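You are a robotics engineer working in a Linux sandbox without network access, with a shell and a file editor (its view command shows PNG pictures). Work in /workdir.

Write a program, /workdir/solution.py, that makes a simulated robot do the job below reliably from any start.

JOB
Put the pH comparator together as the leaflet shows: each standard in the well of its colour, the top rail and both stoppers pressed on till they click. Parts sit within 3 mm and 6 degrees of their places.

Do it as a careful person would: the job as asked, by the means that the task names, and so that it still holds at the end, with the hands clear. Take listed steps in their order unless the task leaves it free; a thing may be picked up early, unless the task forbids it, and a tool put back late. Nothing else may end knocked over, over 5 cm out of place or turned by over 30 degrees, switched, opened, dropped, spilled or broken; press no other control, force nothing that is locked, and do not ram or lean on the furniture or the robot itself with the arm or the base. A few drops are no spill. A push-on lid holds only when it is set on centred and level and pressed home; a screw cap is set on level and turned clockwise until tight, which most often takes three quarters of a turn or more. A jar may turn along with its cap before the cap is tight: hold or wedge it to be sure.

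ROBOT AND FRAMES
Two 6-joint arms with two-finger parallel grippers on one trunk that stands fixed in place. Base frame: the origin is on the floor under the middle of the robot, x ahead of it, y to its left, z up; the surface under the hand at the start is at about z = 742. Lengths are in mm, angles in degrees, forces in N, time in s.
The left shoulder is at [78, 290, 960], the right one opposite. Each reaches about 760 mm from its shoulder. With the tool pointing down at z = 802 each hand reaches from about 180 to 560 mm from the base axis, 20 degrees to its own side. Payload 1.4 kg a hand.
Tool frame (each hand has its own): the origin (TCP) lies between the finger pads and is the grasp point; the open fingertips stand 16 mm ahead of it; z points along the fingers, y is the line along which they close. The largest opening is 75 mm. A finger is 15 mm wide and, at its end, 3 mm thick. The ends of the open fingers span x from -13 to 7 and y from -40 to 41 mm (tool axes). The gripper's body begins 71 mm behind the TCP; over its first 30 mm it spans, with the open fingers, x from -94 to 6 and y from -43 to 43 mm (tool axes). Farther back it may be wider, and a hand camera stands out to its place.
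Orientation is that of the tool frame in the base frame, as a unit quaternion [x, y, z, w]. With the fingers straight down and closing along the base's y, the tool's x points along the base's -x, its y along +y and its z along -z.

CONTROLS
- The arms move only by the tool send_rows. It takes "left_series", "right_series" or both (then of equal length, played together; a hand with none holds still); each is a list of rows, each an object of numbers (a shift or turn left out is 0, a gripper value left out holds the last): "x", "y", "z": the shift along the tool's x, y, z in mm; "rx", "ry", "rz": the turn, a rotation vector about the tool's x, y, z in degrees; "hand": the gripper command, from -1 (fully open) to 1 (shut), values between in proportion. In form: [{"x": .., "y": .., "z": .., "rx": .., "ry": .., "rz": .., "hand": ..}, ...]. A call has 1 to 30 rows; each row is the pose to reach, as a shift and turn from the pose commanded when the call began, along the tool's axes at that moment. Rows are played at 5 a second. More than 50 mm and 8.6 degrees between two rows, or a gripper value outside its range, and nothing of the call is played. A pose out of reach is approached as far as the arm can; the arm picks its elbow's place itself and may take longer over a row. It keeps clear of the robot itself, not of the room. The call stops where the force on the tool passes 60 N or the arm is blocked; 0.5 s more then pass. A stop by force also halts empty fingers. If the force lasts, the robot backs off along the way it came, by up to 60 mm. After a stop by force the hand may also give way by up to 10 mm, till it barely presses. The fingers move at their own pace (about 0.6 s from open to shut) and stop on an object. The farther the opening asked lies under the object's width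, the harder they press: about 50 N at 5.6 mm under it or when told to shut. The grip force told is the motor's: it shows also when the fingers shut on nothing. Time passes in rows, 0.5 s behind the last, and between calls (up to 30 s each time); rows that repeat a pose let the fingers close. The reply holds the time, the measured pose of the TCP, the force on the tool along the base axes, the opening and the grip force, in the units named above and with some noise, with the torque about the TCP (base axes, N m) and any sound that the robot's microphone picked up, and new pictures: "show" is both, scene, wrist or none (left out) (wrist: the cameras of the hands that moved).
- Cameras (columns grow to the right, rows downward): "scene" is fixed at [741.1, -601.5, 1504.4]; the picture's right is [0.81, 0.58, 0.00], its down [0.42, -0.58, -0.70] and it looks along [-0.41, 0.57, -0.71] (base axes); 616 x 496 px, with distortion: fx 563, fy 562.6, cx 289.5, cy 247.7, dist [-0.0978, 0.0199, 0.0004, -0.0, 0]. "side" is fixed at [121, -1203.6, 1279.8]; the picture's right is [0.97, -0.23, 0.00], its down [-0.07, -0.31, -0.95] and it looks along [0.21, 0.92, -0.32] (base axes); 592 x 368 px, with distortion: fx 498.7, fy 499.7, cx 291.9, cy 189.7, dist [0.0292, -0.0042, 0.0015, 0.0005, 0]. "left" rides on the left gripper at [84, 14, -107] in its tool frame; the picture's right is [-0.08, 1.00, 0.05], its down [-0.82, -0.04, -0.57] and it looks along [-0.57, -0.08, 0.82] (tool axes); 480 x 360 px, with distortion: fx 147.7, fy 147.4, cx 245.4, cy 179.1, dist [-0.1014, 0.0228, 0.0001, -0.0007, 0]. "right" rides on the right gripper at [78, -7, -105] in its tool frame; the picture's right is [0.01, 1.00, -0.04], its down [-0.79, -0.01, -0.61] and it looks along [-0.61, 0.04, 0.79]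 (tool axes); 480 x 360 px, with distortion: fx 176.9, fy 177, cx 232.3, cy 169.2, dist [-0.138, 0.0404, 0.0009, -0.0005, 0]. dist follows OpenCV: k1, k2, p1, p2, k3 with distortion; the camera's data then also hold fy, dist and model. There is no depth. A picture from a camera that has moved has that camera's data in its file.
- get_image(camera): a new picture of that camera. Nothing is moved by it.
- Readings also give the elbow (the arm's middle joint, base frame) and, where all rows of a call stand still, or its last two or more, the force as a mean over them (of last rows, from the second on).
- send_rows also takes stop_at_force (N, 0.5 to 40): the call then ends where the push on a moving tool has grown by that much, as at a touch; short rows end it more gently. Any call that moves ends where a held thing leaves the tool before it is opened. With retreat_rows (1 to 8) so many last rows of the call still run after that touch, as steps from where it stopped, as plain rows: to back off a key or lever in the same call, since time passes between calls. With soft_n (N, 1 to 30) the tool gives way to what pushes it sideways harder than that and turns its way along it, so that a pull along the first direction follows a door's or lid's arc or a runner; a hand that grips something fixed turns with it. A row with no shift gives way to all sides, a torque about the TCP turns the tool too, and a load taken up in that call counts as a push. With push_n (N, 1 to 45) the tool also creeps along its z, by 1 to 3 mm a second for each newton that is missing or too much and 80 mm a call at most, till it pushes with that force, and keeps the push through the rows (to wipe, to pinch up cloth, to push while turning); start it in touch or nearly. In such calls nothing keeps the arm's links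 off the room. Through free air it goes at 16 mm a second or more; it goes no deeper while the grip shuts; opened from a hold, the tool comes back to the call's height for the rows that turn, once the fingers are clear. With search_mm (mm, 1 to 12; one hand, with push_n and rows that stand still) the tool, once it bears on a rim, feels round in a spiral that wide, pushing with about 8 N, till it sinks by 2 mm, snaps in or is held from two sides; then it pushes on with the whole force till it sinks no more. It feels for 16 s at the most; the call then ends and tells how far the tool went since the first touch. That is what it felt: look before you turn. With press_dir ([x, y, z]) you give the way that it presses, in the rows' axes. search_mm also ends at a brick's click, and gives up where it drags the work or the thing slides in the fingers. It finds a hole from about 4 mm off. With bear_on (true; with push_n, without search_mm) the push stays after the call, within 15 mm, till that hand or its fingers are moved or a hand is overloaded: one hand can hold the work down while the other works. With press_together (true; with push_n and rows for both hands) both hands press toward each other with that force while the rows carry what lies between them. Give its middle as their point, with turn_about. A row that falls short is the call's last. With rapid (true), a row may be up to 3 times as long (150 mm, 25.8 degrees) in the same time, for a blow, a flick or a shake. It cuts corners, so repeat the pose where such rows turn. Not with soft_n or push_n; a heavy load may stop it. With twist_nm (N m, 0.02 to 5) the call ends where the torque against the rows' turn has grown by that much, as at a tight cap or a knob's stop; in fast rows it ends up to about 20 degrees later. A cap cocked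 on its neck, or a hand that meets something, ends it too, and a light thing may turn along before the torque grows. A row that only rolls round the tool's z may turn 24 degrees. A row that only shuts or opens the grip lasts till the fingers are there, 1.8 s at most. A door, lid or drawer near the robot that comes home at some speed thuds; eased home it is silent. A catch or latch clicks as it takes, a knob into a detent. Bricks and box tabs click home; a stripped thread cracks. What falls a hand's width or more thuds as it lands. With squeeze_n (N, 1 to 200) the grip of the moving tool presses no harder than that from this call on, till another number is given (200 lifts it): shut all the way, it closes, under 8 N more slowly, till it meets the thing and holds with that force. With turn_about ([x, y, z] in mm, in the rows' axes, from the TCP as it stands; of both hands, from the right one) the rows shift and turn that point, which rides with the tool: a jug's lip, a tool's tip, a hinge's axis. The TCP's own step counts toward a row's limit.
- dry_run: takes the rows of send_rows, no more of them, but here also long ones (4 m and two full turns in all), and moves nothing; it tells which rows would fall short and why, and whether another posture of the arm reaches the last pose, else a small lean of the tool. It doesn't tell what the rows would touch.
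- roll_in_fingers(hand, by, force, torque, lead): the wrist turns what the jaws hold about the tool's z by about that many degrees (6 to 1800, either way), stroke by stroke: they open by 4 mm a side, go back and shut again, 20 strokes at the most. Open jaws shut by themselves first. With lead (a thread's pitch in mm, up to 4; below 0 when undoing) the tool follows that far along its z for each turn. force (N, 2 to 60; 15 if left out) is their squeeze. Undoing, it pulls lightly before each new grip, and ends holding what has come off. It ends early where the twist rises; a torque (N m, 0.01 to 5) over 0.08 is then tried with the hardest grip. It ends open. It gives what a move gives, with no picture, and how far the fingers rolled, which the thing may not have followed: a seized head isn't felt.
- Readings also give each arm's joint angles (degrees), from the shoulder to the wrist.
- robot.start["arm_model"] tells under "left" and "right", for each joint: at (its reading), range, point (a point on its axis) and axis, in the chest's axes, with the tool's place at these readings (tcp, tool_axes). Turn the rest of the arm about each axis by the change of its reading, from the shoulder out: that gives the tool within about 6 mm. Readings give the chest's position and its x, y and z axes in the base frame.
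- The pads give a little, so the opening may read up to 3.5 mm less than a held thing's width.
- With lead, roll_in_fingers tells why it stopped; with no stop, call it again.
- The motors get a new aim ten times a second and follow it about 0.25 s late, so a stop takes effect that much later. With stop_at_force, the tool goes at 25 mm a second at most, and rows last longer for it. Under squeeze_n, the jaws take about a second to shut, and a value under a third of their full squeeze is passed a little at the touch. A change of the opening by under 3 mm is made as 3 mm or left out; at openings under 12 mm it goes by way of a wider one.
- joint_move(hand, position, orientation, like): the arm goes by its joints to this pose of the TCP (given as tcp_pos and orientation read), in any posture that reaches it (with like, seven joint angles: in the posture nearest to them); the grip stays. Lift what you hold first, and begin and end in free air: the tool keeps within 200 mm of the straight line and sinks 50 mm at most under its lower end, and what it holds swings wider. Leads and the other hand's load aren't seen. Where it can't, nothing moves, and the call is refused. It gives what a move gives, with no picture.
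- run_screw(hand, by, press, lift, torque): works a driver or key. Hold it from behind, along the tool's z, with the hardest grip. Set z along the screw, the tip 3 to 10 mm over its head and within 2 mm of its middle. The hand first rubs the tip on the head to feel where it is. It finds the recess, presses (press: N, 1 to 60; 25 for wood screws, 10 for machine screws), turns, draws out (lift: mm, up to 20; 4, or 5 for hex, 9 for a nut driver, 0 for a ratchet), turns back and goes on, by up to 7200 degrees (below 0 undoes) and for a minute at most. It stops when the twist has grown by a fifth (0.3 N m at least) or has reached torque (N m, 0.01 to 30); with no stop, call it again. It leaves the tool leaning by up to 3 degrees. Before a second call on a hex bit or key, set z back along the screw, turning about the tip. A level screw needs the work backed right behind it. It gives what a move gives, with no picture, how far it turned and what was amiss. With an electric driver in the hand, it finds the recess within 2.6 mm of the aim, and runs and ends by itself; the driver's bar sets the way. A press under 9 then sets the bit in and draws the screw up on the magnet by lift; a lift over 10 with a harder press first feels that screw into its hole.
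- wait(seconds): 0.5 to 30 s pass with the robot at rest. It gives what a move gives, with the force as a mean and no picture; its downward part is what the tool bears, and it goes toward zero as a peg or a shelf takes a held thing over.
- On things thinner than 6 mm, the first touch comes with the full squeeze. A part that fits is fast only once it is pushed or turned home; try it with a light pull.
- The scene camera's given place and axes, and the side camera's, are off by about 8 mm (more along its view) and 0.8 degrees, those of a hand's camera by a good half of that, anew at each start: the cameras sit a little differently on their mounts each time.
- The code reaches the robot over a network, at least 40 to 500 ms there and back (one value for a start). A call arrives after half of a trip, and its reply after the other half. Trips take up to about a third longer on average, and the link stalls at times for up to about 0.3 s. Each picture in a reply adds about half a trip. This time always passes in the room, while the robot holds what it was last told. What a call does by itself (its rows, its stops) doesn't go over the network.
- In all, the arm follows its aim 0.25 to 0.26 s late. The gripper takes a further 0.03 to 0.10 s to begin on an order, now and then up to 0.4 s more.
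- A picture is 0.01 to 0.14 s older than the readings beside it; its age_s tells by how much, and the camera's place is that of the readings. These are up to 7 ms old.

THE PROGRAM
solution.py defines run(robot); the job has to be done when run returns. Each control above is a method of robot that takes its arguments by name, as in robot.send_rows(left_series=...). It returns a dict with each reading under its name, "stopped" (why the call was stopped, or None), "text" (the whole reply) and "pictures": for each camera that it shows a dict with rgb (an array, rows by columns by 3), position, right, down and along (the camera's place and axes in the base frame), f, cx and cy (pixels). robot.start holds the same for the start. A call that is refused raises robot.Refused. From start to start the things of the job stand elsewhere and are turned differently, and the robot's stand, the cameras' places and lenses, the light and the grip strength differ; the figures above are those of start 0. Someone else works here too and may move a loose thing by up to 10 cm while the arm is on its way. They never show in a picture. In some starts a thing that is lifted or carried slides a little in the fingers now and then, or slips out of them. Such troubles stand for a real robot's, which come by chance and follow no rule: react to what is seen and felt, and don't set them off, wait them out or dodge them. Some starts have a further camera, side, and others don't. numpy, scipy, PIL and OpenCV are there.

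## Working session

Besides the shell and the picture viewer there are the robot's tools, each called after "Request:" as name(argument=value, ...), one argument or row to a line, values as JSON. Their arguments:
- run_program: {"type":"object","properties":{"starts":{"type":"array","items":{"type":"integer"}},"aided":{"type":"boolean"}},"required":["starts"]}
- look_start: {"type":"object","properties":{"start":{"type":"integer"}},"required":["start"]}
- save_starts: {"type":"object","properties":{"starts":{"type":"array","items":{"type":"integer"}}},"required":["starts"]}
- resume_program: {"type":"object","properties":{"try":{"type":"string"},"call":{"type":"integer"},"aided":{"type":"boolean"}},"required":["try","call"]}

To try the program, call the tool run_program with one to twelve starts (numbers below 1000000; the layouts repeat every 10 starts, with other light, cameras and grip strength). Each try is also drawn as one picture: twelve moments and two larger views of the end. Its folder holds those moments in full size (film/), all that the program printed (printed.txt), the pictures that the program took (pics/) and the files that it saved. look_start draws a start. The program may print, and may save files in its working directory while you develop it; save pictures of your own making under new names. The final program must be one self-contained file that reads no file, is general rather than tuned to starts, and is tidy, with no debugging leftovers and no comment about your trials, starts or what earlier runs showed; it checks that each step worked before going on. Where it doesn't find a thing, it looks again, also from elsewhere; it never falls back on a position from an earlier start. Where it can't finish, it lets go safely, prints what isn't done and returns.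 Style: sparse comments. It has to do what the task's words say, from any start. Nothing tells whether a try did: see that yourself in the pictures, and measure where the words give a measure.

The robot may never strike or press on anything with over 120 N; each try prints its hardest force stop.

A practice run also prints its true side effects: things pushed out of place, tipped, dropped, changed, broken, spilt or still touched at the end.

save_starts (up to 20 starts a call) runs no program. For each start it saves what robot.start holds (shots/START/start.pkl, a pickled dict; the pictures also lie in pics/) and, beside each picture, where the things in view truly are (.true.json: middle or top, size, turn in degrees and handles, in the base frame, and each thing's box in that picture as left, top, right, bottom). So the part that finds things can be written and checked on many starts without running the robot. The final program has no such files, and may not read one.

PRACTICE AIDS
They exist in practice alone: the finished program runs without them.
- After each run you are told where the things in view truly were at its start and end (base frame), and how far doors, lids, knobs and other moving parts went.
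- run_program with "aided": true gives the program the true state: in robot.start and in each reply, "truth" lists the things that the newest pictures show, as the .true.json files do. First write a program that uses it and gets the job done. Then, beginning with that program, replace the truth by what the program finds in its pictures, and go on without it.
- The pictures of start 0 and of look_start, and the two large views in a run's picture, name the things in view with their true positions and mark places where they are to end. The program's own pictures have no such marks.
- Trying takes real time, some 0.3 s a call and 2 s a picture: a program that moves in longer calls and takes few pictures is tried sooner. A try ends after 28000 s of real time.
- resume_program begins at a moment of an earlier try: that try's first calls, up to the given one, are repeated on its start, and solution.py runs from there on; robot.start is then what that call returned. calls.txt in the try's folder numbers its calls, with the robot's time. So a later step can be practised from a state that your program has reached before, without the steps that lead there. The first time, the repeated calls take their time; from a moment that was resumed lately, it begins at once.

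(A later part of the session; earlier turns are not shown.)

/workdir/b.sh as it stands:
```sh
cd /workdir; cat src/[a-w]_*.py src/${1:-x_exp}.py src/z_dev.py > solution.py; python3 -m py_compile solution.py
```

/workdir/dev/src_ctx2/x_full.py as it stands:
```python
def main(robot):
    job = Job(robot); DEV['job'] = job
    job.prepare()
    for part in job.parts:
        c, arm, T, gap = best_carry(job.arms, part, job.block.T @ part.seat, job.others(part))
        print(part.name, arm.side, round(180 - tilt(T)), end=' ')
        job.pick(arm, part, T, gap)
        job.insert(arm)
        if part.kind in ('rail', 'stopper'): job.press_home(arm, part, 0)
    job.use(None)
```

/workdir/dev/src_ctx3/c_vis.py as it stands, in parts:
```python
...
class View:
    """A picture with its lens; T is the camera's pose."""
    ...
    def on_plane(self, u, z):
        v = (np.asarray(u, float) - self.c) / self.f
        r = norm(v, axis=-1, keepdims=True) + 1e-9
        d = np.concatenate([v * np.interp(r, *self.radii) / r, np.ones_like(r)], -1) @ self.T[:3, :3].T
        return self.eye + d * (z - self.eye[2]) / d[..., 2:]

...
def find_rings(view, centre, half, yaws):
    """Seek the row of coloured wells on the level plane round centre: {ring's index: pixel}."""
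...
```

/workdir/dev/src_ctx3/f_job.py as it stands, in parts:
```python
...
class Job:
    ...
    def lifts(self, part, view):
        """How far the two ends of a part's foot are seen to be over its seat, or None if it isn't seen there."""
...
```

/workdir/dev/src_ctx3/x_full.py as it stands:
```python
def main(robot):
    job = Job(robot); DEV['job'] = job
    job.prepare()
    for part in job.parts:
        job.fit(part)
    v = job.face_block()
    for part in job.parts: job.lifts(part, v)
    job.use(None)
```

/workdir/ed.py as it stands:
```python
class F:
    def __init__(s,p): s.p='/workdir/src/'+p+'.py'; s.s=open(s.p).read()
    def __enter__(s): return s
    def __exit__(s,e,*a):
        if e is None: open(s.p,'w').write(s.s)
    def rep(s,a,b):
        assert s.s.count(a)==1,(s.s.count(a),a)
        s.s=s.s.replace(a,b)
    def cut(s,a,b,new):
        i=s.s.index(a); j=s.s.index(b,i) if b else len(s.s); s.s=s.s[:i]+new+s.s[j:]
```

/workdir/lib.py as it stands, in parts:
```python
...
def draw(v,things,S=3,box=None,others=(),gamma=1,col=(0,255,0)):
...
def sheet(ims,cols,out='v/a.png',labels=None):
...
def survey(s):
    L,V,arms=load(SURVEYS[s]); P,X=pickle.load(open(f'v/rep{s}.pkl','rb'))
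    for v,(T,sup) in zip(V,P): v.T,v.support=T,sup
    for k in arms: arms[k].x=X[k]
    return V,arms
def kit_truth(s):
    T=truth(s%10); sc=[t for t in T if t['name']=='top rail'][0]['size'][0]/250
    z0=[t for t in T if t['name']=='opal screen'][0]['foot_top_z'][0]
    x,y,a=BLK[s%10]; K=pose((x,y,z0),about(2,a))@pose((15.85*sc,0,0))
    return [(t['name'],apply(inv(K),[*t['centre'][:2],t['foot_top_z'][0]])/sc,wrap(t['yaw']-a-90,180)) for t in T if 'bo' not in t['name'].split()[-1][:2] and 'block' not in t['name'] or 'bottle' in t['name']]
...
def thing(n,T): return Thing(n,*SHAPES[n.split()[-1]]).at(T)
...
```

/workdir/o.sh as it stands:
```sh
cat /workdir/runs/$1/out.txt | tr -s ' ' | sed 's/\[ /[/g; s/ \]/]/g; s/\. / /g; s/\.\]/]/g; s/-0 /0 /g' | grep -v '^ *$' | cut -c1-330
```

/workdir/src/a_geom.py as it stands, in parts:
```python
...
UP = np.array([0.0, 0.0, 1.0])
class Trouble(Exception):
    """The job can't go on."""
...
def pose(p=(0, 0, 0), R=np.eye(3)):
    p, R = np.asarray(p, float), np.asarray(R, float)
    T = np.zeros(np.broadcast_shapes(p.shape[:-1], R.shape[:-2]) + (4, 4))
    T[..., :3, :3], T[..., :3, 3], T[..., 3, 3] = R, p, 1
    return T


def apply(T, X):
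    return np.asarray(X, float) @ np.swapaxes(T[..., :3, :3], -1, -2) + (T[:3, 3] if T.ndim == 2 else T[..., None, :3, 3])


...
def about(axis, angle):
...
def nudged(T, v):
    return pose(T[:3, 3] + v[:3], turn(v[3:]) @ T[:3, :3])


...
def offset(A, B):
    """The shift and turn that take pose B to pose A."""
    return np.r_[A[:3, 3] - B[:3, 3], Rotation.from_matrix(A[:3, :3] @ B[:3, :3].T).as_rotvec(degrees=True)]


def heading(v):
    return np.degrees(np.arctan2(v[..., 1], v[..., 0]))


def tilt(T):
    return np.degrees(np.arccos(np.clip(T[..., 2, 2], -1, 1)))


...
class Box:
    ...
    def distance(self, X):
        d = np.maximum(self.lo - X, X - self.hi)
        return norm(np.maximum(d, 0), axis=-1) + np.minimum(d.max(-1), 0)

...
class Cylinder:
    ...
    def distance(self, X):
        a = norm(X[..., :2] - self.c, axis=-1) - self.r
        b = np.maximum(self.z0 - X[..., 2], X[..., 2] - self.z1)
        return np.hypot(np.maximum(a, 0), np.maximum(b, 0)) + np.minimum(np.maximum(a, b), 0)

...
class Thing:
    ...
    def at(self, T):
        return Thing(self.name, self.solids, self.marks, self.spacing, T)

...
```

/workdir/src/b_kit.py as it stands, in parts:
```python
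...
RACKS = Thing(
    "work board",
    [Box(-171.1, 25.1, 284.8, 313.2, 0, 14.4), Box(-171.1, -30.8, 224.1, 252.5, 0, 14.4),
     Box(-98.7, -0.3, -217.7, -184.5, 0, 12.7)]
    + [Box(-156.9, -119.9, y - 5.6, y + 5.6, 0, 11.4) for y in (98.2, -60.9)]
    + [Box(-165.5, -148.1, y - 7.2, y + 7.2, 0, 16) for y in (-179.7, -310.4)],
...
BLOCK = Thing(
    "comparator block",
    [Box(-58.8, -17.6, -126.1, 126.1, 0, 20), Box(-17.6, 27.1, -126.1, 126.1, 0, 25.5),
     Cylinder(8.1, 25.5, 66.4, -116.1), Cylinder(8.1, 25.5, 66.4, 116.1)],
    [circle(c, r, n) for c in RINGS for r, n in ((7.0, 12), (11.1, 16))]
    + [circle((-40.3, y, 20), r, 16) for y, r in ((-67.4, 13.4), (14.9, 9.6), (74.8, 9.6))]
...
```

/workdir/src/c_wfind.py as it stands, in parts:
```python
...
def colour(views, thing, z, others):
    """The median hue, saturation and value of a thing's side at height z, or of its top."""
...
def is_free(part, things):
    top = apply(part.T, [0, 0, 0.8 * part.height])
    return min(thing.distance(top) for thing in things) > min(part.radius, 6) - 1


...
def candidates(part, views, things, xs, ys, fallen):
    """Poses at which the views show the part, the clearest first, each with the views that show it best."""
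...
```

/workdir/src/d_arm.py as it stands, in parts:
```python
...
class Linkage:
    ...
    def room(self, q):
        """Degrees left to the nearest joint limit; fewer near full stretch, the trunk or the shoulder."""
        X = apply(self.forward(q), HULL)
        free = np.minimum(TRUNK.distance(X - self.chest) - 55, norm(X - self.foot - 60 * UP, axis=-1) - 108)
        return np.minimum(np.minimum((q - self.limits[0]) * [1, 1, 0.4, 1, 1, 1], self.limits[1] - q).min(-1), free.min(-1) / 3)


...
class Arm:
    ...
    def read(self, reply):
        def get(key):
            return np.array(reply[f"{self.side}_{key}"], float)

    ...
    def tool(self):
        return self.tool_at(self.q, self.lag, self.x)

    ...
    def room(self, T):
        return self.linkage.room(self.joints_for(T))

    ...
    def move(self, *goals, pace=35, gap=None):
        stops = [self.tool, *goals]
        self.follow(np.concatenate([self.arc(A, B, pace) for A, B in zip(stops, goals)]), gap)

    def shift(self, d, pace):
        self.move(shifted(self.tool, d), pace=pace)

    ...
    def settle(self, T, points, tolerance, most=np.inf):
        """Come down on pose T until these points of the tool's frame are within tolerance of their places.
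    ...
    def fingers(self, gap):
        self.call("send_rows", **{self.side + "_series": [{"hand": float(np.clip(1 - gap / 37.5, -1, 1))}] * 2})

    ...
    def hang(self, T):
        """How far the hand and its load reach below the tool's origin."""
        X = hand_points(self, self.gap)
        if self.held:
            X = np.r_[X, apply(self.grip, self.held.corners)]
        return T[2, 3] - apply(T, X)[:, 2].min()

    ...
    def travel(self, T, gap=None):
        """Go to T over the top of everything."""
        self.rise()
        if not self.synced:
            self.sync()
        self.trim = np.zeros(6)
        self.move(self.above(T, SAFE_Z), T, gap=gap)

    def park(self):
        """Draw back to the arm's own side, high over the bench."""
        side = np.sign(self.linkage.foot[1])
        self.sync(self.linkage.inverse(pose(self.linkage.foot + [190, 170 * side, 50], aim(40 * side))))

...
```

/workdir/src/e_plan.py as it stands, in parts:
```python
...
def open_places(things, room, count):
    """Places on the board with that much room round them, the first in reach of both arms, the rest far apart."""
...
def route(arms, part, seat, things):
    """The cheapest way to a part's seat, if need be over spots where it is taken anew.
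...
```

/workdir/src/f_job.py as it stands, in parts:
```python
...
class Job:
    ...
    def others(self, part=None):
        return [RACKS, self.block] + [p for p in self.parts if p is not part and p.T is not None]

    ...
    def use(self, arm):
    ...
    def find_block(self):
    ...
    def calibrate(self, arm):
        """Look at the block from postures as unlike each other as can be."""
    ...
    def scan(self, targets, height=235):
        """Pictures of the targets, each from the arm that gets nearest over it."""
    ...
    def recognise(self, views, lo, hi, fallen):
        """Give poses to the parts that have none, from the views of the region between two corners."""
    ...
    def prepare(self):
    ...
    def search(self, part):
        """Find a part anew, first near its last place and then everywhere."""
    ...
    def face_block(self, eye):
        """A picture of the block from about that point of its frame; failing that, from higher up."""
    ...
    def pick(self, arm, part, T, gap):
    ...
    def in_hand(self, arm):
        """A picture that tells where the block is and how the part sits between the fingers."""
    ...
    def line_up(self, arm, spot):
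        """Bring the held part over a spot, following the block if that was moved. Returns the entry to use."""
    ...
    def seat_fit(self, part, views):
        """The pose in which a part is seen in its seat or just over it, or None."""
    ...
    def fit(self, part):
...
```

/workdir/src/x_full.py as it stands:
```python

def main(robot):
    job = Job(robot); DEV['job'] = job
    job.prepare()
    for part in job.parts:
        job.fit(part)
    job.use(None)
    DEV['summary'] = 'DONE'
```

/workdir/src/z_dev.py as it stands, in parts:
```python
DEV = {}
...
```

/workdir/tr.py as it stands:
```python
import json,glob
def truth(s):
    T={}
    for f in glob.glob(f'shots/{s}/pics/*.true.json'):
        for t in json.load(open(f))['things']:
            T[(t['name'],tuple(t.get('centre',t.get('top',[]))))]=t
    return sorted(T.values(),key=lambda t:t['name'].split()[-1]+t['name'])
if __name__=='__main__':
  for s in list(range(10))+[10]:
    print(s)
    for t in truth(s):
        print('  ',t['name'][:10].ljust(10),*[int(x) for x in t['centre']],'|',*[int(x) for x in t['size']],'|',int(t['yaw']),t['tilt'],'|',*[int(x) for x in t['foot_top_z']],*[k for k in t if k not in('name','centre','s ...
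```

```bash
cd /workdir && export OMP_NUM_THREADS=1 OPENBLAS_NUM_THREADS=1 && cat > t1.py <<'E'
from lib import *
import cProfile,pstats
V,arms=survey(2)
st=thing('a rail',None)
xs,ys=np.arange(-290,170),np.arange(-560,480)
pr=cProfile.Profile(); pr.enable()
C=candidates(st,V,[RACKS,BLOCK],xs,ys,True)
pr.disable(); pstats.Stats(pr).sort_stats('tottime').print_stats(4)
for s,T,near in C[:8]: print(round(s,2),st.at(T).middle,round(tilt(T)),round(heading(T[:3,1])),colour(near,st.at(T),15,[]))
print([t for t in kit_truth(2) if 'rail' in t[0]])
sheet([draw(v,[st.at(T)],1) for s,T,near in C[:2] for v in near[:2]],2)
E
python3 t1.py | grep -v '^$'
```

```text
         2363142 function calls in 32.552 seconds
   Ordered by: internal time
   List reduced from 209 to 4 due to restriction <4>
   ncalls  tottime  percall  cumtime  percall filename:lineno(function)
     1800   25.345    0.014   25.345    0.014 {filter2D}
    64311    1.990    0.000    1.990    0.000 {method 'reduce' of 'numpy.ufunc' objects}
       10    0.913    0.091    3.711    0.371 /workdir/src/c_wfind.py:1(edge_map)
     7280    0.520    0.000    0.520    0.000 {remap}
0.43 [ 173.79 -114.67    5.12] 90 -92 [267.54   0.05  59.13]
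0.38 [ 165.62 -114.62    4.65] 90 88 [262.47   0.06  50.95]
0.37 [ 171.49 -176.34    6.81] 90 -91 [251.39   0.05  62.18]
0.37 [-148.04   -6.47   12.26] 0 90 [29.66  0.26 32.58]
0.36 [ 173.28 -151.14    5.38] 90 -91 [264.78   0.05  57.17]
0.33 [ 162.93 -175.97    6.7 ] 90 89 [262.61   0.06  54.57]
0.32 [ 164.66 -153.63    5.31] 90 89 [265.18   0.06  54.99]
0.29 [-60.19  -0.75  10.65] 90 -90 [ 28.73   0.29 107.69]
[('top rail', array([-147.17,   -6.58,    2.99]), 0.0)]
```

View /workdir/v/a.png

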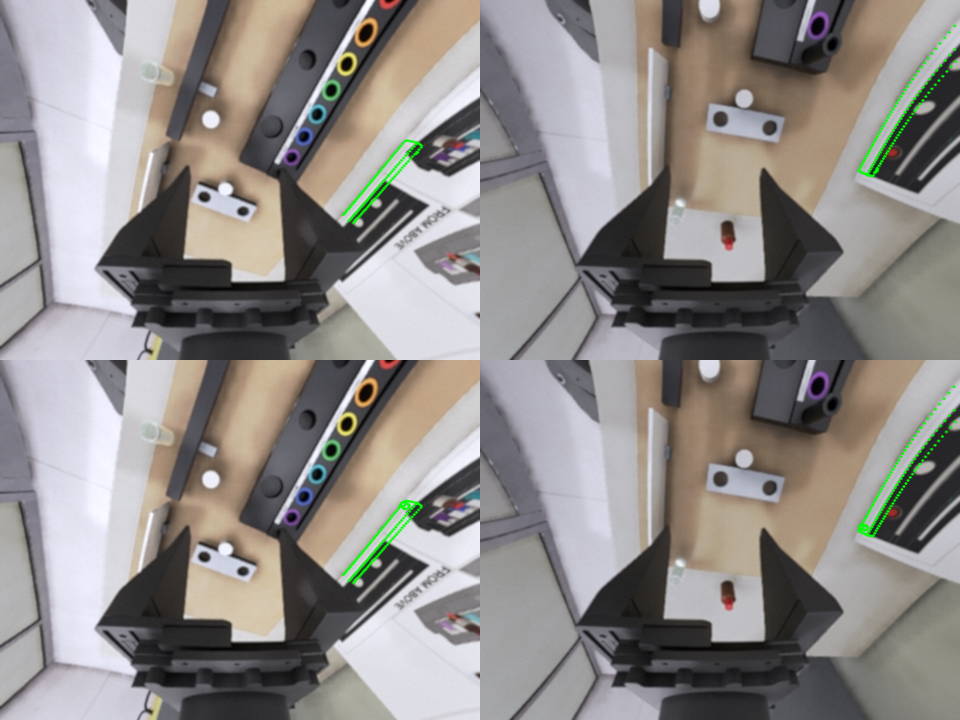

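```bash
cd /workdir && cat > e.py <<'E'
from ed import F
with F('c_wfind') as f:
    f.cut('def is_free','def attitudes','''def is_free(part, things):
    top, feet = apply(part.T, [0, 0, 0.8 * part.height]), apply(part.T, part.feet)
    return all(t.distance(top) > min(part.radius, 6) - 1 and (tilt(part.T) < 30 or t.distance(feet).min() > -3) for t in things)


''')
with F('f_job') as f:
    f.rep('min(hi[0], 170))','min(hi[0], 148))')
    f.rep('''            for _, T, near in candidates(wanted[0], views, self.others(), xs, ys, fallen) if wanted else ():''',
          '''            for _, T, near in candidates(wanted[0], views, self.others(), xs, ys, fallen or kind == "stopper") if wanted else ():''')
    f.cut('    def find_block','    def calibrate','''    def find_block(self):
        """The kit's rough place in the base frame, from a fixed camera or else from a hand's first picture."""
        first = self.robot.start["pictures"]
        for camera in [camera for camera in ("scene", "side", "left", "right") if camera in first]:
            pictures = first if camera in ("left", "right") else self.robot.get_image(camera=camera)["pictures"]
            view = View(pictures[camera])
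            rings = find_rings(view, (520, 0, 772), 480, range(-40, 41, 2))
            if rings:
                X = view.on_plane(np.array(list(rings.values())), 772)
                step, middle = np.polyfit(np.array(list(rings)) - 3, X, 1)
                return pose(middle - 26 * UP, about(2, heading(step) - 90))
        raise Trouble("no camera shows the block")

''')
    f.rep('''            self.face_block((-100, 0, 220))
        raise''','''            self.face_block((-100, 0, 220))
            if not arm.held:
                break
        raise''')
    f.rep('''            if lost:
                self.search''','''            if lost or part.T is None:
                self.search''')
    f.rep('''        for k in range(7):
            y = part.seat.local[1, 3]
''','''        y, clicks = part.seat.local[1, 3], part.kind in ("rail", "stopper")
        for k in range(8):
            if clicks and any(arm.snapped for arm in self.arms):
                return self.seated.append(part)
''')
    f.rep('''            end, fast = np.sign(lifts[1] - lifts[0]), any(arm.snapped for arm in self.arms)
            if fast if part.kind in ("rail", "stopper") else lifts.max() < 3:
''','''            end = np.sign(lifts[1] - lifts[0])
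            if not clicks and lifts.max() < 3:
''')
    f.rep('''lifts.max() < 4.5 and part.kind in ("rail", "stopper"):''','''clicks and lifts.max() < 4.5:''')
    f.rep('''            if part in self.seated:
                return
''','''            if part in self.seated:
                part.T = part.seat.T
                return
''')
    f.s+='''
    def inspect(self):
        """The parts that are not seen in their seats. The screen is hidden by now."""
        views = [self.face_block((-150, y, 170)) for y in (-90, 0, 90)]
        fits = {part: self.seat_fit(part, views) for part in self.seated if part.kind != "screen"}
        return [part for part, T in fits.items() if T is None or T[2, 3] > part.seat.T[2, 3] + 3]

    def withdraw(self):
        """Set down what is still held on a free part of the board, and draw back."""
        arm = self.active
        if arm and arm.held:
            for place in open_places(self.others(arm.held), 30, 10):
                T = pose(place + (arm.hang(arm.tool) + 1) * UP, arm.tool[:3, :3])
                if arm.room(T) > 3:
                    arm.travel(T)
                    break
            arm.held = None
            arm.fingers(arm.gap + 12)
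        self.use(None)


def run(robot):
    job, unsure = Job(robot), []
    DEV['job'] = job  # DBG
    try:
        job.prepare()
        for part in job.parts:
            job.fit(part)
        unsure = job.inspect()
    except Trouble as trouble:
        print(f"Stopped: {trouble}.")
    try:
        job.withdraw()
    except Trouble as trouble:
        print(f"The hands may not be clear: {trouble}.")
    undone = [part.name for part in job.parts if part in unsure or part not in job.seated]
    print("Not in place: " + ", ".join(undone) if undone else "The comparator is put together.")
    DEV['summary'] = ' '.join(undone[:2]) or 'DONE'  # DBG
'''
with F('z_dev') as f:
    f.rep('DEV = {}\n','DEV = {}\nmain = globals().get("main", run)\n')
E
python3 e.py; echo > src/x_full.py; sh b.sh x_full; tail -2 runs/020_start4/calls.txt | cut -c1-100
```

```text
233 621.8 s send_rows
234 622.1 s get_image
```

Request:
resume_program(
  try="020_start4",
  call=234,
  aided=true,
)

```text
start 4: the program ran to its end; ended at 622 s after 0 calls; force stops 0; side effects: none; picture: runs/021_start4/film.png
truly, at the start (base frame, mm): green standard middle [379.0, 254.0, 768.0], turned 15.0 degrees; purple standard middle [419.0, 327.0, 768.0], turned -93.0 degrees; orange standard middle [323.0, 240.0, 768.0], turned 67.0 degrees; blue standard middle [364.0, 314.0, 768.0], turned 87.0 degrees; red standard middle [251.0, 262.0, 768.0], turned 76.0 degrees; teal standard middle [268.0, 226.0, 768.0], turned 75.0 degrees; yellow standard middle [308.0, 300.0, 768.0], turned 163.0 degrees; opal screen middle [403.0, -250.0, 767.0], turned 100.0 degrees; comparator cell middle [369.0, -128.0, 763.0], turned 130.0 degrees; comparator cell middle [532.0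, -214.0, 763.0], turned 61.0 degrees; indicator bottle middle [591.0, -258.0, 766.0], turned -95.0 degrees; top rail middle [308.0, 72.0, 751.0], turned -68.0 degrees; cell stopper middle [408.0, -385.0, 740.0], turned -42.0 degrees; cell stopper middle [308.0, -151.0, 740.0], turned -133.0 degrees; brown work board middle [442.0, 20.0, 743.0], turned -76.0 degrees; comparator block middle [466.0, 26.0, 772.0], turned -76.0 degrees
truly, at the end (base frame, mm): green standard middle [317.0, 121.0, 745.0], turned 67.0 degrees; purple standard middle [419.0, 327.0, 768.0], turned -93.0 degrees; orange standard middle [368.0, 51.0, 745.0], turned 117.0 degrees; blue standard middle [364.0, 313.0, 768.0], turned 88.0 degrees; red standard middle [251.0, 262.0, 768.0], turned 76.0 degrees; teal standard middle [268.0, 226.0, 768.0], turned 75.0 degrees; yellow standard middle [308.0, 300.0, 768.0], turned 163.0 degrees; opal screen middle [402.0, -248.0, 767.0], turned 100.0 degrees; comparator cell middle [394.0, -107.0, 748.0], turned 128.0 degrees; comparator cell middle [494.0, -226.0, 748.0], turned 109.0 degrees; indicator bottle middle [584.0, -160.0, 766.0], turned -92.0 degrees; top rail middle [300.0, 70.0, 748.0], turned -72.0 degrees; cell stopper middle [450.0, -275.0, 748.0], turned -42.0 degrees; cell stopper middle [392.0, -14.0, 749.0], turned -75.0 degrees; brown work board middle [442.0, 20.0, 743.0], turned -76.0 degrees; comparator block middle [466.0, 26.0, 772.0], turned -76.0 degrees
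View(robot.start["pictures"][side]).T
                                            ~~~~~~~~~~~~~~~~~~~~~~~^^^^^^
KeyError: 'right'

 cpu 0 pics 0
```

```bash
cd /workdir && cat > e.py <<'E'
from ed import F
with F('z_dev') as f:
    f.rep('''    log = [("start"''','''    for c in ("scene", "left", "right"):
        if c not in robot.start["pictures"]:
            o = robot.wait(seconds=0.5)
            robot.start.update({k: v for k, v in o.items() if k not in ("pictures", "truth")})
            robot.start["pictures"].update(robot.get_image(camera=c)["pictures"])
    log = [("start"''')
E
python3 e.py; sh b.sh x_full
```

```text
(no output)
```

Request:
resume_program(
  try="020_start4",
  call=234,
  aided=true,
)

```text
start 4: the program ran to its end; ended at 1853 s after 426 calls; force stops 0; side effects: none; picture: runs/022_start4/film.png
truly, at the start (base frame, mm): green standard middle [379.0, 254.0, 768.0], turned 15.0 degrees; purple standard middle [419.0, 327.0, 768.0], turned -93.0 degrees; orange standard middle [323.0, 240.0, 768.0], turned 67.0 degrees; blue standard middle [364.0, 314.0, 768.0], turned 87.0 degrees; red standard middle [251.0, 262.0, 768.0], turned 76.0 degrees; teal standard middle [268.0, 226.0, 768.0], turned 75.0 degrees; yellow standard middle [308.0, 300.0, 768.0], turned 163.0 degrees; opal screen middle [403.0, -250.0, 767.0], turned 100.0 degrees; comparator cell middle [369.0, -128.0, 763.0], turned 130.0 degrees; comparator cell middle [532.0, -214.0, 763.0], turned 61.0 degrees; indicator bottle middle [591.0, -258.0, 766.0], turned -95.0 degrees; top rail middle [308.0, 72.0, 751.0], turned -68.0 degrees; cell stopper middle [408.0, -385.0, 740.0], turned -42.0 degrees; cell stopper middle [308.0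, -151.0, 740.0], turned -133.0 degrees; brown work board middle [442.0, 20.0, 743.0], turned -76.0 degrees; comparator block middle [466.0, 26.0, 772.0], turned -76.0 degrees
truly, at the end (base frame, mm): green standard middle [317.0, 121.0, 745.0], turned 67.0 degrees; purple standard middle [504.0, -60.0, 775.0], turned -93.0 degrees; orange standard middle [368.0, 51.0, 745.0], turned 117.0 degrees; blue standard middle [496.0, -30.0, 775.0], turned 77.0 degrees; red standard middle [251.0, 262.0, 768.0], turned 76.0 degrees; teal standard middle [489.0, 0.0, 775.0], turned 4.0 degrees; yellow standard middle [308.0, 300.0, 768.0], turned 163.0 degrees; opal screen middle [497.0, 33.0, 774.0], turned 104.0 degrees; comparator cell middle [394.0, -107.0, 748.0], turned 128.0 degrees; comparator cell middle [494.0, -226.0, 748.0], turned 109.0 degrees; indicator bottle middle [584.0, -160.0, 766.0], turned -92.0 degrees; top rail middle [300.0, 70.0, 748.0], turned -72.0 degrees; cell stopper middle [450.0, -275.0, 748.0], turned -42.0 degrees; cell stopper middle [392.0, -14.0, 749.0], turned -75.0 degrees
green standard yellow standard cpu 240 pics 130
```

```bash
cd /workdir && sh o.sh 022_start4 | cut -c1-200 | head -40
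```

```text
found [-135 126 7] 90 -217
opal screen left 39 7 2.4 4.1 2.8 2.9 2.1 check [0 0 -0.1] 0.58 0.61 1.2 gap 2.9 off [1.4 0 0.9]
 lean 0 1.5 
 in hand [-0.4 0.2 -0.4 -0.5 0.5 0.8] 0.53 0.63 0.7 at [0.2 -0.2 21.7 -0.5 -0.2 21.3] then [1.2 -2.6 15.9 -0.2 -2.6 18.2] 18 [-1.4 1 3.4] 
 in hand [-0.4 0.3 -0.3 -0.4 0.5 0.6] 0.58 0.63 1.5 3.1 0.8 at [0.9 0.7 20.7 0.9 0.7 20.9] then [2.8 -0.6 18.9 2.8 -0.6 19.9] 18 [-0.8 -0.4 3.7] 
 in hand [0.2 0.6 0.2 -0.1 -0.3 0.4] 0.6 0.65 1.1 2.2 1.8 1.3 0.6 at [-0.4 0.3 21.3 -1.1 0.4 21.4] then [1.9 -1.6 17.1 1 -1.6 19.2] 18 [-0.8 -0.5 3.1] 
 in hand [0.2 0.4 0.1 -0.3 -0.3 0.5] 0.61 0.65 2.1 1.6 1.5 1.9 1.3 0.7 at [0.3 0.5 20.6 0.3 0.5 21.3] then [1.9 -0.7 17.5 2.1 -0.7 19] 18 [-0.8 0.3 5.2] 
 in hand [-0.3 0.3 -0.3 -0.4 0.4 0.7] 0.54 0.65 1.7 1.7 2.4 1.4 1.2 1.4 2.2 1.1 at [0 -0.2 20 -0.4 -0.2 19.7] then [0.6 -1.6 16.3 -0.2 -1.6 17.9] 18 [1.1 0.1 3.1] 
 in hand [-0.3 0.3 -0.2 -0.4 0.3 0.7] 0.56 0.65 0.3 at [0.1 2.5 21.5 0.3 2.5 21.1] then [1.3 1.3 19.1 1.4 1.3 19.3] 18 [0.6 -0.9 7.1] 
 in hand [-0.4 0.2 -0.3 -0.4 0.5 0.7] 0.57 0.65 1.6 1.8 1.1 2.5 1.4 1.0 at [-2.1 0.9 20.2 -1.9 0.9 19.5] then [-1.1 -2.1 14.3 -0.2 -2.1 17.1] 18 [-0.4 0.4 2.5] 
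 in hand [-0.1 0.3 -0.3 -0.3 0.3 0.8] 0.56 0.65 0.7 at [1.2 1.1 20.6 1.9 1.1 20.5] then [2.5 0.3 18.8 3.1 0.4 19.8] 18 [-0.8 -0.2 3.2] 
 in hand [-0.1 0.4 -0.1 -0.3 0.2 0.5] 0.62 0.66 1.6 1.7 1.2 0.5 at [0 -2.6 21.2 -0.2 -2.6 21.7] then [0.7 -4.5 13.6 0.1 -4.5 17.3] 18 [-1.2 -0.6 4] 
 in hand [0 0.4 0 -0.3 0 0.5] 0.61 0.65 2.0 0.8 at [-0.3 0.8 20 0.3 0.8 20.1] then [0.5 0.4 11.5 1 0.4 11.8] 18 [-1 0.1 0.8] then [0.6 0 -0.7 0.9 0 -0.2] 18 [0.2 -0.4 3.2] 
 released, block [0.7 1 -0.2]
 lifts [-0.4 -0.4] 0.77 0.74
purple standard left 33 8 0.6 check [-0.4 0 0] 0.56 0.63 1.3 0.9 gap 13.2 off [-0.4 0.3 -1.3]
 lean 0 3.1 5.3 2.9 1.9 
 in hand [0.2 0.8 0.4 0 -0.4 0] 0.53 0.65 1.3 3.4 1.8 1.1 3.3 1.8 2.2 2.9 1.9 at [0.6 0.1 23.4] then [1 -0.9 17.9] 18 [0 -3.8 8.4] 
 in hand [0.2 0.5 0.4 0.2 -0.2 -0.1] 0.47 0.63 1.9 1.5 2.6 1.8 1.2 1.0 at [-2.2 0.9 20.2] then [-1.1 -0.6 14.6] 18 [0.3 -1.3 1.9] then [-0.3 -1.3 -0.1] 18 [-1.1 -0.3 3.8] 
 released, block [-0.1 0 0]
 lifts [-0.2 -0.2] 0.62 0.68
blue standard left 27 5 1.5 check [-0.8 0.2 0] 0.56 0.67 1.4 4.0 0.7 gap 13.4 off [0.5 -0.6 0.2]
 lean 0 1.6 
 in hand [0.1 0.9 0.3 0.4 0 -0.1] 0.54 0.69 0.8 at [-1.5 -0.1 20.6] then [-1.6 0 14.6] 18 [-0.6 -0.2 1.2] then [-1.1 -0.6 0.3] 18 [1.4 -0.8 5.2] 
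 released, block [0.3 -0.3 -0]
 lifts [-0.6 -0.6] 0.56 0.72
teal standard right 27 5 2.1 2.9 1.0 check [0.1 -0.5 -0] 0.55 0.64 0.9 gap 13.2 off [0.3 0.2 1.2]
 lean 0 1.0 
 in hand [0 -0.6 0 -0.1 -0.1 0] 0.65 0.75 1.1 1.5 1.2 0.8 at [-1.6 0.3 22.2] then [-1 0.1 13.7] 18 [0 0.9 1.7] then [-0.5 0 -0.1] 18 [-0.2 0.6 3.2] 
 released, block [0.2 -0.2 -0]
 lifts [0.1 0.1] 0.58 0.78
green standard: no hand can take it from there
found [-135 126 7] 90 -217
green standard: no hand can take it from there
found [-135 126 7] 90 -217
green standard: no hand can take it from there
found [-135 126 7] 90 -217
green standard: no hand can take it from there
found [-135 126 7] 90 -217
green standard: no hand can take it from there
```

```bash
cd /workdir && cat > st.py <<'E'
import sys,re,glob
for r in sys.argv[1:]:
  for f in sorted(glob.glob(f'runs/{r}*/out.txt')):
    t=open(f).read(); out=[]
    P=list(re.finditer(r'^(\w+) (screen|standard|rail|cell|stopper|bottle) (left|right) (\d+) (\d+)( relay)?',t,re.M))
    for a,b in zip(P,P[1:]+[None]):
        s=t[a.start():b and b.start()]; lean=re.search(r'lean (\d+)',s)
        out.append((a[1][:2] if a[2]=='standard' else a[2][:3].upper())+('~' if a[6] else '')+(f'/{lean[1]}' if lean and lean[1]!='0' else '')+':'+str(s.count(' at ['))+'!'*s.count('!!'))
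    print(f.split('/')[1].replace('_start',' '),*out)
E
python3 st.py 013 014 015 016 017 018 019 022
```

```text
013 0 SCR:1 pu:1 bl:2 te:1 gr:1 ye:1 or:1 re:1 RAI:3 CEL:1 CEL:1 STO:1 STO:1 BOT:1
014 3
015 2 SCR/8:1 pu:1 bl:4 te:1 gr:1 ye:1 ye:1 or:2 re:1 RAI/6:1 CEL:1 CEL:2 STO:0
015 3 SCR/24:5 pu:6 bl:1 te:1 gr:1 ye:6
016 3
017 1 SCR/6:1 pu:1 bl:2 te:1 gr:1 ye:1 or:2 re:1 RAI/9:1 CEL:1 CEL:1 STO:0! STO:0! STO:0! STO:1 STO:11
017 2 SCR/9:1 pu:1 bl:1 te:1 gr:1 ye:1 ye:2 or:1 re:1 RAI/6:1 CEL:1 CEL:1 STO:2 STO:1 BOT:1
017 3 SCR/27:1 pu:1 pu:1 bl:1 te:1 gr:1 ye:4 or:1 re:1 RAI/15:1 CEL:2 CEL:1 STO:1 STO:1 BOT:1
017 4 SCR:11
018 4 SCR:7 pu:4 bl:2 te:2 gr:1 ye:1 or:2
018 5 SCR/6:2 pu:1 bl:2 te:1 gr:2 ye:1 or:2 re:1 RAI:0!!!!!!!!
019 6 SCR:17 pu:1 bl:1 te:2 gr:1 ye:1 or:2 re:2 RAI:0! RAI:21
019 7 SCR:7 pu:1 bl:1 te:1 gr:1 ye:1 or:1 re:1 RAI:1 CEL:1 CEL:1 STO:1 STO:1 BOT:1
019 8 SCR:1 pu:1 bl:4 te:1 te:0!
019 9 SCR/9:2!!!!!!!!
022 4 SCR:10 pu:2 bl:1 te:1
```

```bash
cd /workdir && for r in 015_start2 017_start1 017_start2 017_start3 018_start5 019_start9 019_start7; do echo $r; sh o.sh $r | awk '/^opal screen/{p=1} /^purple/{p=0} p' | sed 's/in hand.* at /at /' | cut -c1-150 | head -9; done
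```

```text
015_start2
opal screen right 21 2.1 2.9 1.0 check [-0.3 1.4 -0.2] 0.59 0.65 9.9 1.5 0.8 gap 3.0 check [-0.3 -1.1 -0] 0.68 0.64 grip [-0.4 -0.49 0.38 -0.09 -0.09 
 in hand [0.3 0 -0.3 0 0.3 -0] 0.74 0.65 lean 8.999999999999984 7.8 6.4 2.8 1.4 
 at [0 -0.5 21.1 -0.8 -0.5 21.7] 
 in hand [0.5 -0.2 -0.4 0.2 0.4 0.1] 0.5 0.6 then [0.9 5 19.5 0.7 5 15.8] 18.0 [1.5 -0.3 4.9] 
 seated [0.9 5 19.5 0.7 5 15.8] [1.5 -0.3 4.9] block [1 0.3 0.2]
 verify [0.3 0 19 0.1 0 0] [0.14, 0.04, 0.03, 0.08, 0.15] 0.58
 verify [0 0.3 11.9 0.1 0 -0] [0.16, 0.19, 0.18, 0.19, 0.09] 0.61
017_start1
opal screen left 39 2.5 2.4 1.4 check [0.3 0.1 -0.2] 0.64 0.58 0.8 gap 2.7 check [0.3 0 -0.1] 0.42 0.55 grip [1.2 0.4 0.2 0.1 0.1 0.2]
 in hand [-0.1 0.2 0 -0.1 0 0.1] 0.5 0.54 lean 6 4.4 1.6 
 at [0 0.9 20.3 0.2 0.9 21.1] then [0.5 -0.2 18.9 1 -0.2 18.4] 18.0 [2.4 0.2 2.8] 
 seated [0.5 -0.2 18.9 1 -0.2 18.4] [2.4 0.2 2.8] block [0 0 -0.1]
 lifts [19.2 0.3] [-0.1 -2.2 9.7 -5.5 0 -0] 0.36 0.11 0.6
017_start2
opal screen right 27 2.8 2.6 1.0 check [-0.3 0 -0.2] 0.6 0.62 2.1 0.9 gap 2.9 check [-0.3 0.1 -0.1] 0.54 0.62 grip [0.8 -0.4 -0.1 0.1 -0.1 0.1]
 in hand [0.5 0 -0.4 -0.2 0.3 0.1] 0.63 0.67 lean 9 4.2 3.9 3.1 3.8 3.4 4.0 4.7 1.7 
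 at [-0.7 -0.3 21.5 -0.3 -0.3 22.3] then [-0.1 -0.8 18.8 0.4 -0.8 19.6] 18.0 [0.1 0.3 0.7] 
 seated [-0.1 -0.8 18.8 0.4 -0.8 19.6] [0.1 0.3 0.7] block [0.4 -0.1 -0]
 lifts [-0.4 -0.9] [-0.1 0.1 -0.6 -0.2 0 0] 0.54 0.54 0.67
017_start3
opal screen right 27 1.9 check [-0.5 -0.2 -0.3] 0.62 0.76 2.7 1.2 gap 2.6 check [0.2 0 -0.1] 0.55 0.74 grip [1 -0.1 1.4 0 -0.3 0.4]
 in hand [-0.6 0 0.3 0 -0.6 0.1] 0.59 0.78 lean 27 3.6 0.9 
 at [-0.3 0.1 21 -0.3 0.1 20.4] then [0.5 0.4 19.6 0.6 0.4 18.6] 18.0 [0.2 0.8 1.8] 
 seated [0.5 0.4 19.6 0.6 0.4 18.6] [0.2 0.8 1.8] block [0 0.1 0]
 lifts [-0.8 -1] [-0.1 0.1 -0.9 -0.1 0 0] 0.5 0.5 0.74
018_start5
opal screen right 27 14 1.2 check [0 0 -0.2] 0.43 0.66 1.2 gap 3.0 off [-1.1 -0.6 0.1 0 0 0.2]
 lean 6 2.6 1.6 
 in hand [0.4 -0.2 0.1 0.3 -0.4 0.2] 0.7 0.71 
 at [-0.2 -0.4 22.1 0.2 -0.4 21.8] then [0.2 -1.5 16.5 0.4 -1.5 16.2] 18 [-1.5 -0.6 0.8] 
 at [-0.2 -1.3 21.4 0.4 -1.3 22.1] then [-0.3 -1 16.6 0.4 -1 17.5] 18 [0 0.7 2] 
 seated [-0.3 -1 16.6 0.4 -1 17.5] [0 0.7 2] block [0.4 -0.2 0]
 lifts [18.3 -0.4] [-0.2 -3.1 8.9 -5.4 0 0] 0.53 0.64
2.0 1.3 lifts [18.2 -0.4] [-0.2 -1.4 8.9 -5.4 0 0] 0.54 0.63
0.8 lifts [12 16.8] [-0.2 1.6 14.4 1.4 0 0] 0.55 0.64
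019_start9
opal screen right 21 14 1.6 check [-0.1 0 -0] 0.43 0.67 0.8 gap 3.6 off [-0.2 -0.5 0.7 0.2 -0.3 -0.1]
 lean 9 3.7 1.6 
 in hand [-0.2 -0.6 1.7 -0.6 5.6 0.2] 0.67 0.72 SLID 
 at [0.9 -0.1 22 1.4 -0.1 20.5] then [1 -0.2 21.6 1.7 -0.1 20] 18 [1.4 1 8.3] 
 at [-1.9 -1.3 19.7 -2.1 -1.3 19.4] then [0.6 0.7 17.7 0.9 0.7 15.3] 18 [1.4 0.9 0.7] 
 seated [0.6 0.7 17.7 0.9 0.7 15.3] [1.4 0.9 0.7] block [0.2 -0.1 0]
 lifts [14.2 13.3] [-0.3 0.2 13.8 -0.2 0 -0] 0.64 0.56
1.8 1.2 [0.4 1 1.8] [10 -49.6 62.1] False
 [-6.1 -0.7 5] [6.6 -50 57.2] False
019_start7
opal screen right 27 6 1.6 check [-0.5 0 -0.2] 0.56 0.62 0.6 gap 3.0 off [0.2 -0.6 -0.6 0 -0.2 0]
 lean 0 3.6 0.8 
 in hand [0.5 -0.7 0.1 0.1 -0.4 -0.2] 0.69 0.68 
 at [-0.2 -0.5 20.8 0.2 -0.5 21.3] then [0.7 0.5 19 1.1 0.5 18.2] 18 [2.1 0.1 4.5] 
 at [-0.5 -1.7 21.2 -0.5 -1.7 21.5] then [-0.7 -1.4 18.7 -0.9 -1.4 18.3] 18 [0.8 1 3.7] 
 at [-1.9 -0.7 19.9 -1.6 -0.7 20] then [-1.7 0.1 19.1 -1.4 0.2 18.2] 18 [3.6 0.1 8.3] 
 at [0.8 -0.7 21 1.8 -0.7 21] then [2.1 0.1 19.3 3.3 0.1 18.3] 18 [3.1 0.3 5.8] 
 at [0.3 1.2 22.2 -0.2 1.2 21.5] then [0.6 1.7 19.7 0.2 1.7 18.4] 18 [2.4 -0.1 4.2] 
 at [-0.4 -3.2 22.4 -0.1 -3.2 22.5] then [-0.6 -3 18.4 -0.2 -3 18.1] 18 [1.9 1 2.1] 
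```

```bash
cd /workdir && cp -r src dev/src_ctx5a && cat > src/x_exp.py <<'E'

def main(robot):
    job = Job(robot); DEV['job'] = job
    for arm in job.arms: arm.park()
    kit = job.find_block(); views = []
    for arm in job.arms:
        arm.kit = kit
        views += job.calibrate(arm)
    job.recognise(views + job.scan([(-150, y, 20) for y in (-330, -240, -150)]), (-290, -560), (170, 480), False)
    part = job.parts[0]; spot = part.seat
    c, _, arm, T, gap = route(job.arms, part, part.seat, job.others(part))
    job.pick(arm, part, T, gap)
    entry = job.line_up(arm, spot)
    lean = tilt(entry); flip = pose(R=about(1, lean)) @ entry
    for k in range(14):
        view = job.in_hand(arm)
        end = -np.sign(spot.T[:3, 1] @ (apply(arm.tool, (0, 0, 170)) + spot.T[:3, 3] - 2 * arm.tool[:3, 3]))
        corner = np.array([0, end * part.length, 0])

        def tool(x, y, z, lean, dip):
            P = pose(corner + (x, -end * y, spot.depth + z), about(1, -lean) @ about(0, -end * dip)) @ pose(-corner) @ flip
            return nudged(spot.T @ P @ inv(view.grip), -view.error)

        def show(w):
            m = apply(inv(spot.T) @ nudged(arm.tool, view.error) @ view.grip @ inv(flip), [corner, -corner]) - [corner, -corner]
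            print(w, m[:, 0].round(1), round(-end * m[0, 1], 1), (m[:, 2] - spot.depth).round(1), arm.force[2], end=' ')
        more = max(lean, 6)
        arm.settle(tool(2, 3.5, 3, more, 1.2), apply(view.grip, part.feet), 1.1, 7); show('A')
        arm.move(tool(2, 3.5, -3, more, 1.2), tool(-4, 3.5, -5, more, 1.2), tool(-1, 3.5, -6, lean, 1.2), pace=2); show('B')
        arm.move(tool(0, -4, -6, lean, 0.6), tool(0, -3, -7, lean, -0.5), tool(0, 0, -7, lean, 0), pace=2); show('C')
        view = job.in_hand(arm); show('D'); print('blk', offset(job.block.T, pose())[[0, 1, 5]].round(1), end='')
        arm.shift(18 * UP, 4)
E
sh b.sh x_exp
```

```text
(no output)
```

Request:
run_program(
  starts=[4,3],
  aided=true,
)

```text
start 4: the program ran to its end; ended at 645 s after 190 calls; force stops 0; side effects: pc screen is still touched; picture: runs/023_start4/film.png
truly, at the start (base frame, mm): green standard middle [379.0, 254.0, 768.0], turned 15.0 degrees; purple standard middle [419.0, 327.0, 768.0], turned -93.0 degrees; orange standard middle [323.0, 240.0, 768.0], turned 67.0 degrees; blue standard middle [364.0, 314.0, 768.0], turned 87.0 degrees; red standard middle [251.0, 262.0, 768.0], turned 76.0 degrees; teal standard middle [268.0, 226.0, 768.0], turned 75.0 degrees; yellow standard middle [308.0, 300.0, 768.0], turned 163.0 degrees; opal screen middle [403.0, -250.0, 767.0], turned 100.0 degrees; comparator cell middle [369.0, -128.0, 763.0], turned 130.0 degrees; comparator cell middle [532.0, -214.0, 763.0], turned 61.0 degrees; indicator bottle middle [591.0, -258.0, 766.0], turned -95.0 degrees; top rail middle [308.0, 72.0, 751.0], turned -68.0 degrees; cell stopper middle [408.0, -385.0, 740.0], turned -42.0 degrees; cell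 stopper middle [308.0, -151.0, 740.0], turned -133.0 degrees; brown work board middle [442.0, 20.0, 743.0], turned -76.0 degrees; comparator block middle [466.0, 26.0, 772.0], turned -76.0 degrees
truly, at the end (base frame, mm): green standard middle [379.0, 254.0, 768.0], turned 15.0 degrees; purple standard middle [419.0, 327.0, 768.0], turned -93.0 degrees; orange standard middle [323.0, 240.0, 768.0], turned 67.0 degrees; blue standard middle [364.0, 314.0, 768.0], turned 87.0 degrees; red standard middle [251.0, 262.0, 768.0], turned 76.0 degrees; teal standard middle [268.0, 226.0, 768.0], turned 75.0 degrees; yellow standard middle [308.0, 300.0, 768.0], turned 163.0 degrees; opal screen middle [496.0, 30.0, 809.0], turned 104.0 degrees; comparator cell middle [369.0, -128.0, 763.0], turned 130.0 degrees; comparator cell middle [532.0, -214.0, 763.0], turned 61.0 degrees; indicator bottle middle [591.0, -258.0, 766.0], turned -95.0 degrees; top rail middle [301.0, 70.0, 748.0], turned -72.0 degrees; cell stopper middle [408.0, -385.0, 740.0], turned -42.0 degrees; cell stopper middle [308.0, -151.0, 740.0], turned -133.0 degrees; comparator block middle [465.0, 25.0, 772.0], turned -76.0 degrees; brown work board middle [442.0, 20.0, 743.0], turned -76.0 degrees
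 cpu 48 pics 49

start 3: the program ran to its end; ended at 486 s after 164 calls; force stops 0; side effects: pc screen is still touched; picture: runs/023_start3/film.png
truly, at the start (base frame, mm): green standard middle [438.0, 276.0, 782.0], turned 120.0 degrees; purple standard middle [562.0, 246.0, 782.0], turned -86.0 degrees; orange standard middle [558.0, 306.0, 782.0], turned -140.0 degrees; blue standard middle [604.0, 336.0, 782.0], turned 45.0 degrees; red standard middle [486.0, 323.0, 782.0], turned -20.0 degrees; teal standard middle [496.0, 266.0, 782.0], turned -31.0 degrees; yellow standard middle [451.0, 239.0, 782.0], turned 77.0 degrees; opal screen middle [490.0, -255.0, 781.0], turned 107.0 degrees; comparator cell middle [543.0, -324.0, 777.0], turned 74.0 degrees; comparator cell middle [440.0, -342.0, 770.0], turned 47.0 degrees; indicator bottle middle [630.0, -398.0, 773.0], turned 150.0 degrees; top rail middle [501.0, 215.0, 760.0], turned 6.0 degrees; cell stopper middle [526.0, -164.0, 762.0], turned 165.0 degrees; cell stopper middle [425.0, -122.0, 755.0], turned -49.0 degrees
truly, at the end (base frame, mm): green standard middle [438.0, 277.0, 782.0], turned 120.0 degrees; purple standard middle [562.0, 246.0, 782.0], turned -86.0 degrees; orange standard middle [558.0, 306.0, 782.0], turned -140.0 degrees; blue standard middle [604.0, 336.0, 782.0], turned 45.0 degrees; red standard middle [487.0, 323.0, 782.0], turned -20.0 degrees; teal standard middle [497.0, 266.0, 782.0], turned -31.0 degrees; yellow standard middle [452.0, 239.0, 782.0], turned 77.0 degrees; opal screen middle [629.0, 17.0, 820.0], turned -87.0 degrees; comparator cell middle [543.0, -324.0, 777.0], turned 74.0 degrees; comparator cell middle [440.0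, -342.0, 770.0], turned 47.0 degrees; indicator bottle middle [630.0, -398.0, 773.0], turned 150.0 degrees; top rail middle [501.0, 215.0, 760.0], turned 6.0 degrees; cell stopper middle [526.0, -164.0, 762.0], turned 165.0 degrees; cell stopper middle [425.0, -122.0, 755.0], turned -49.0 degrees; comparator block middle [609.0, 14.0, 786.0], turned -86.0 degrees; brown work board middle [583.0, 11.0, 758.0], turned -86.0 degrees
 cpu 61 pics 49
```

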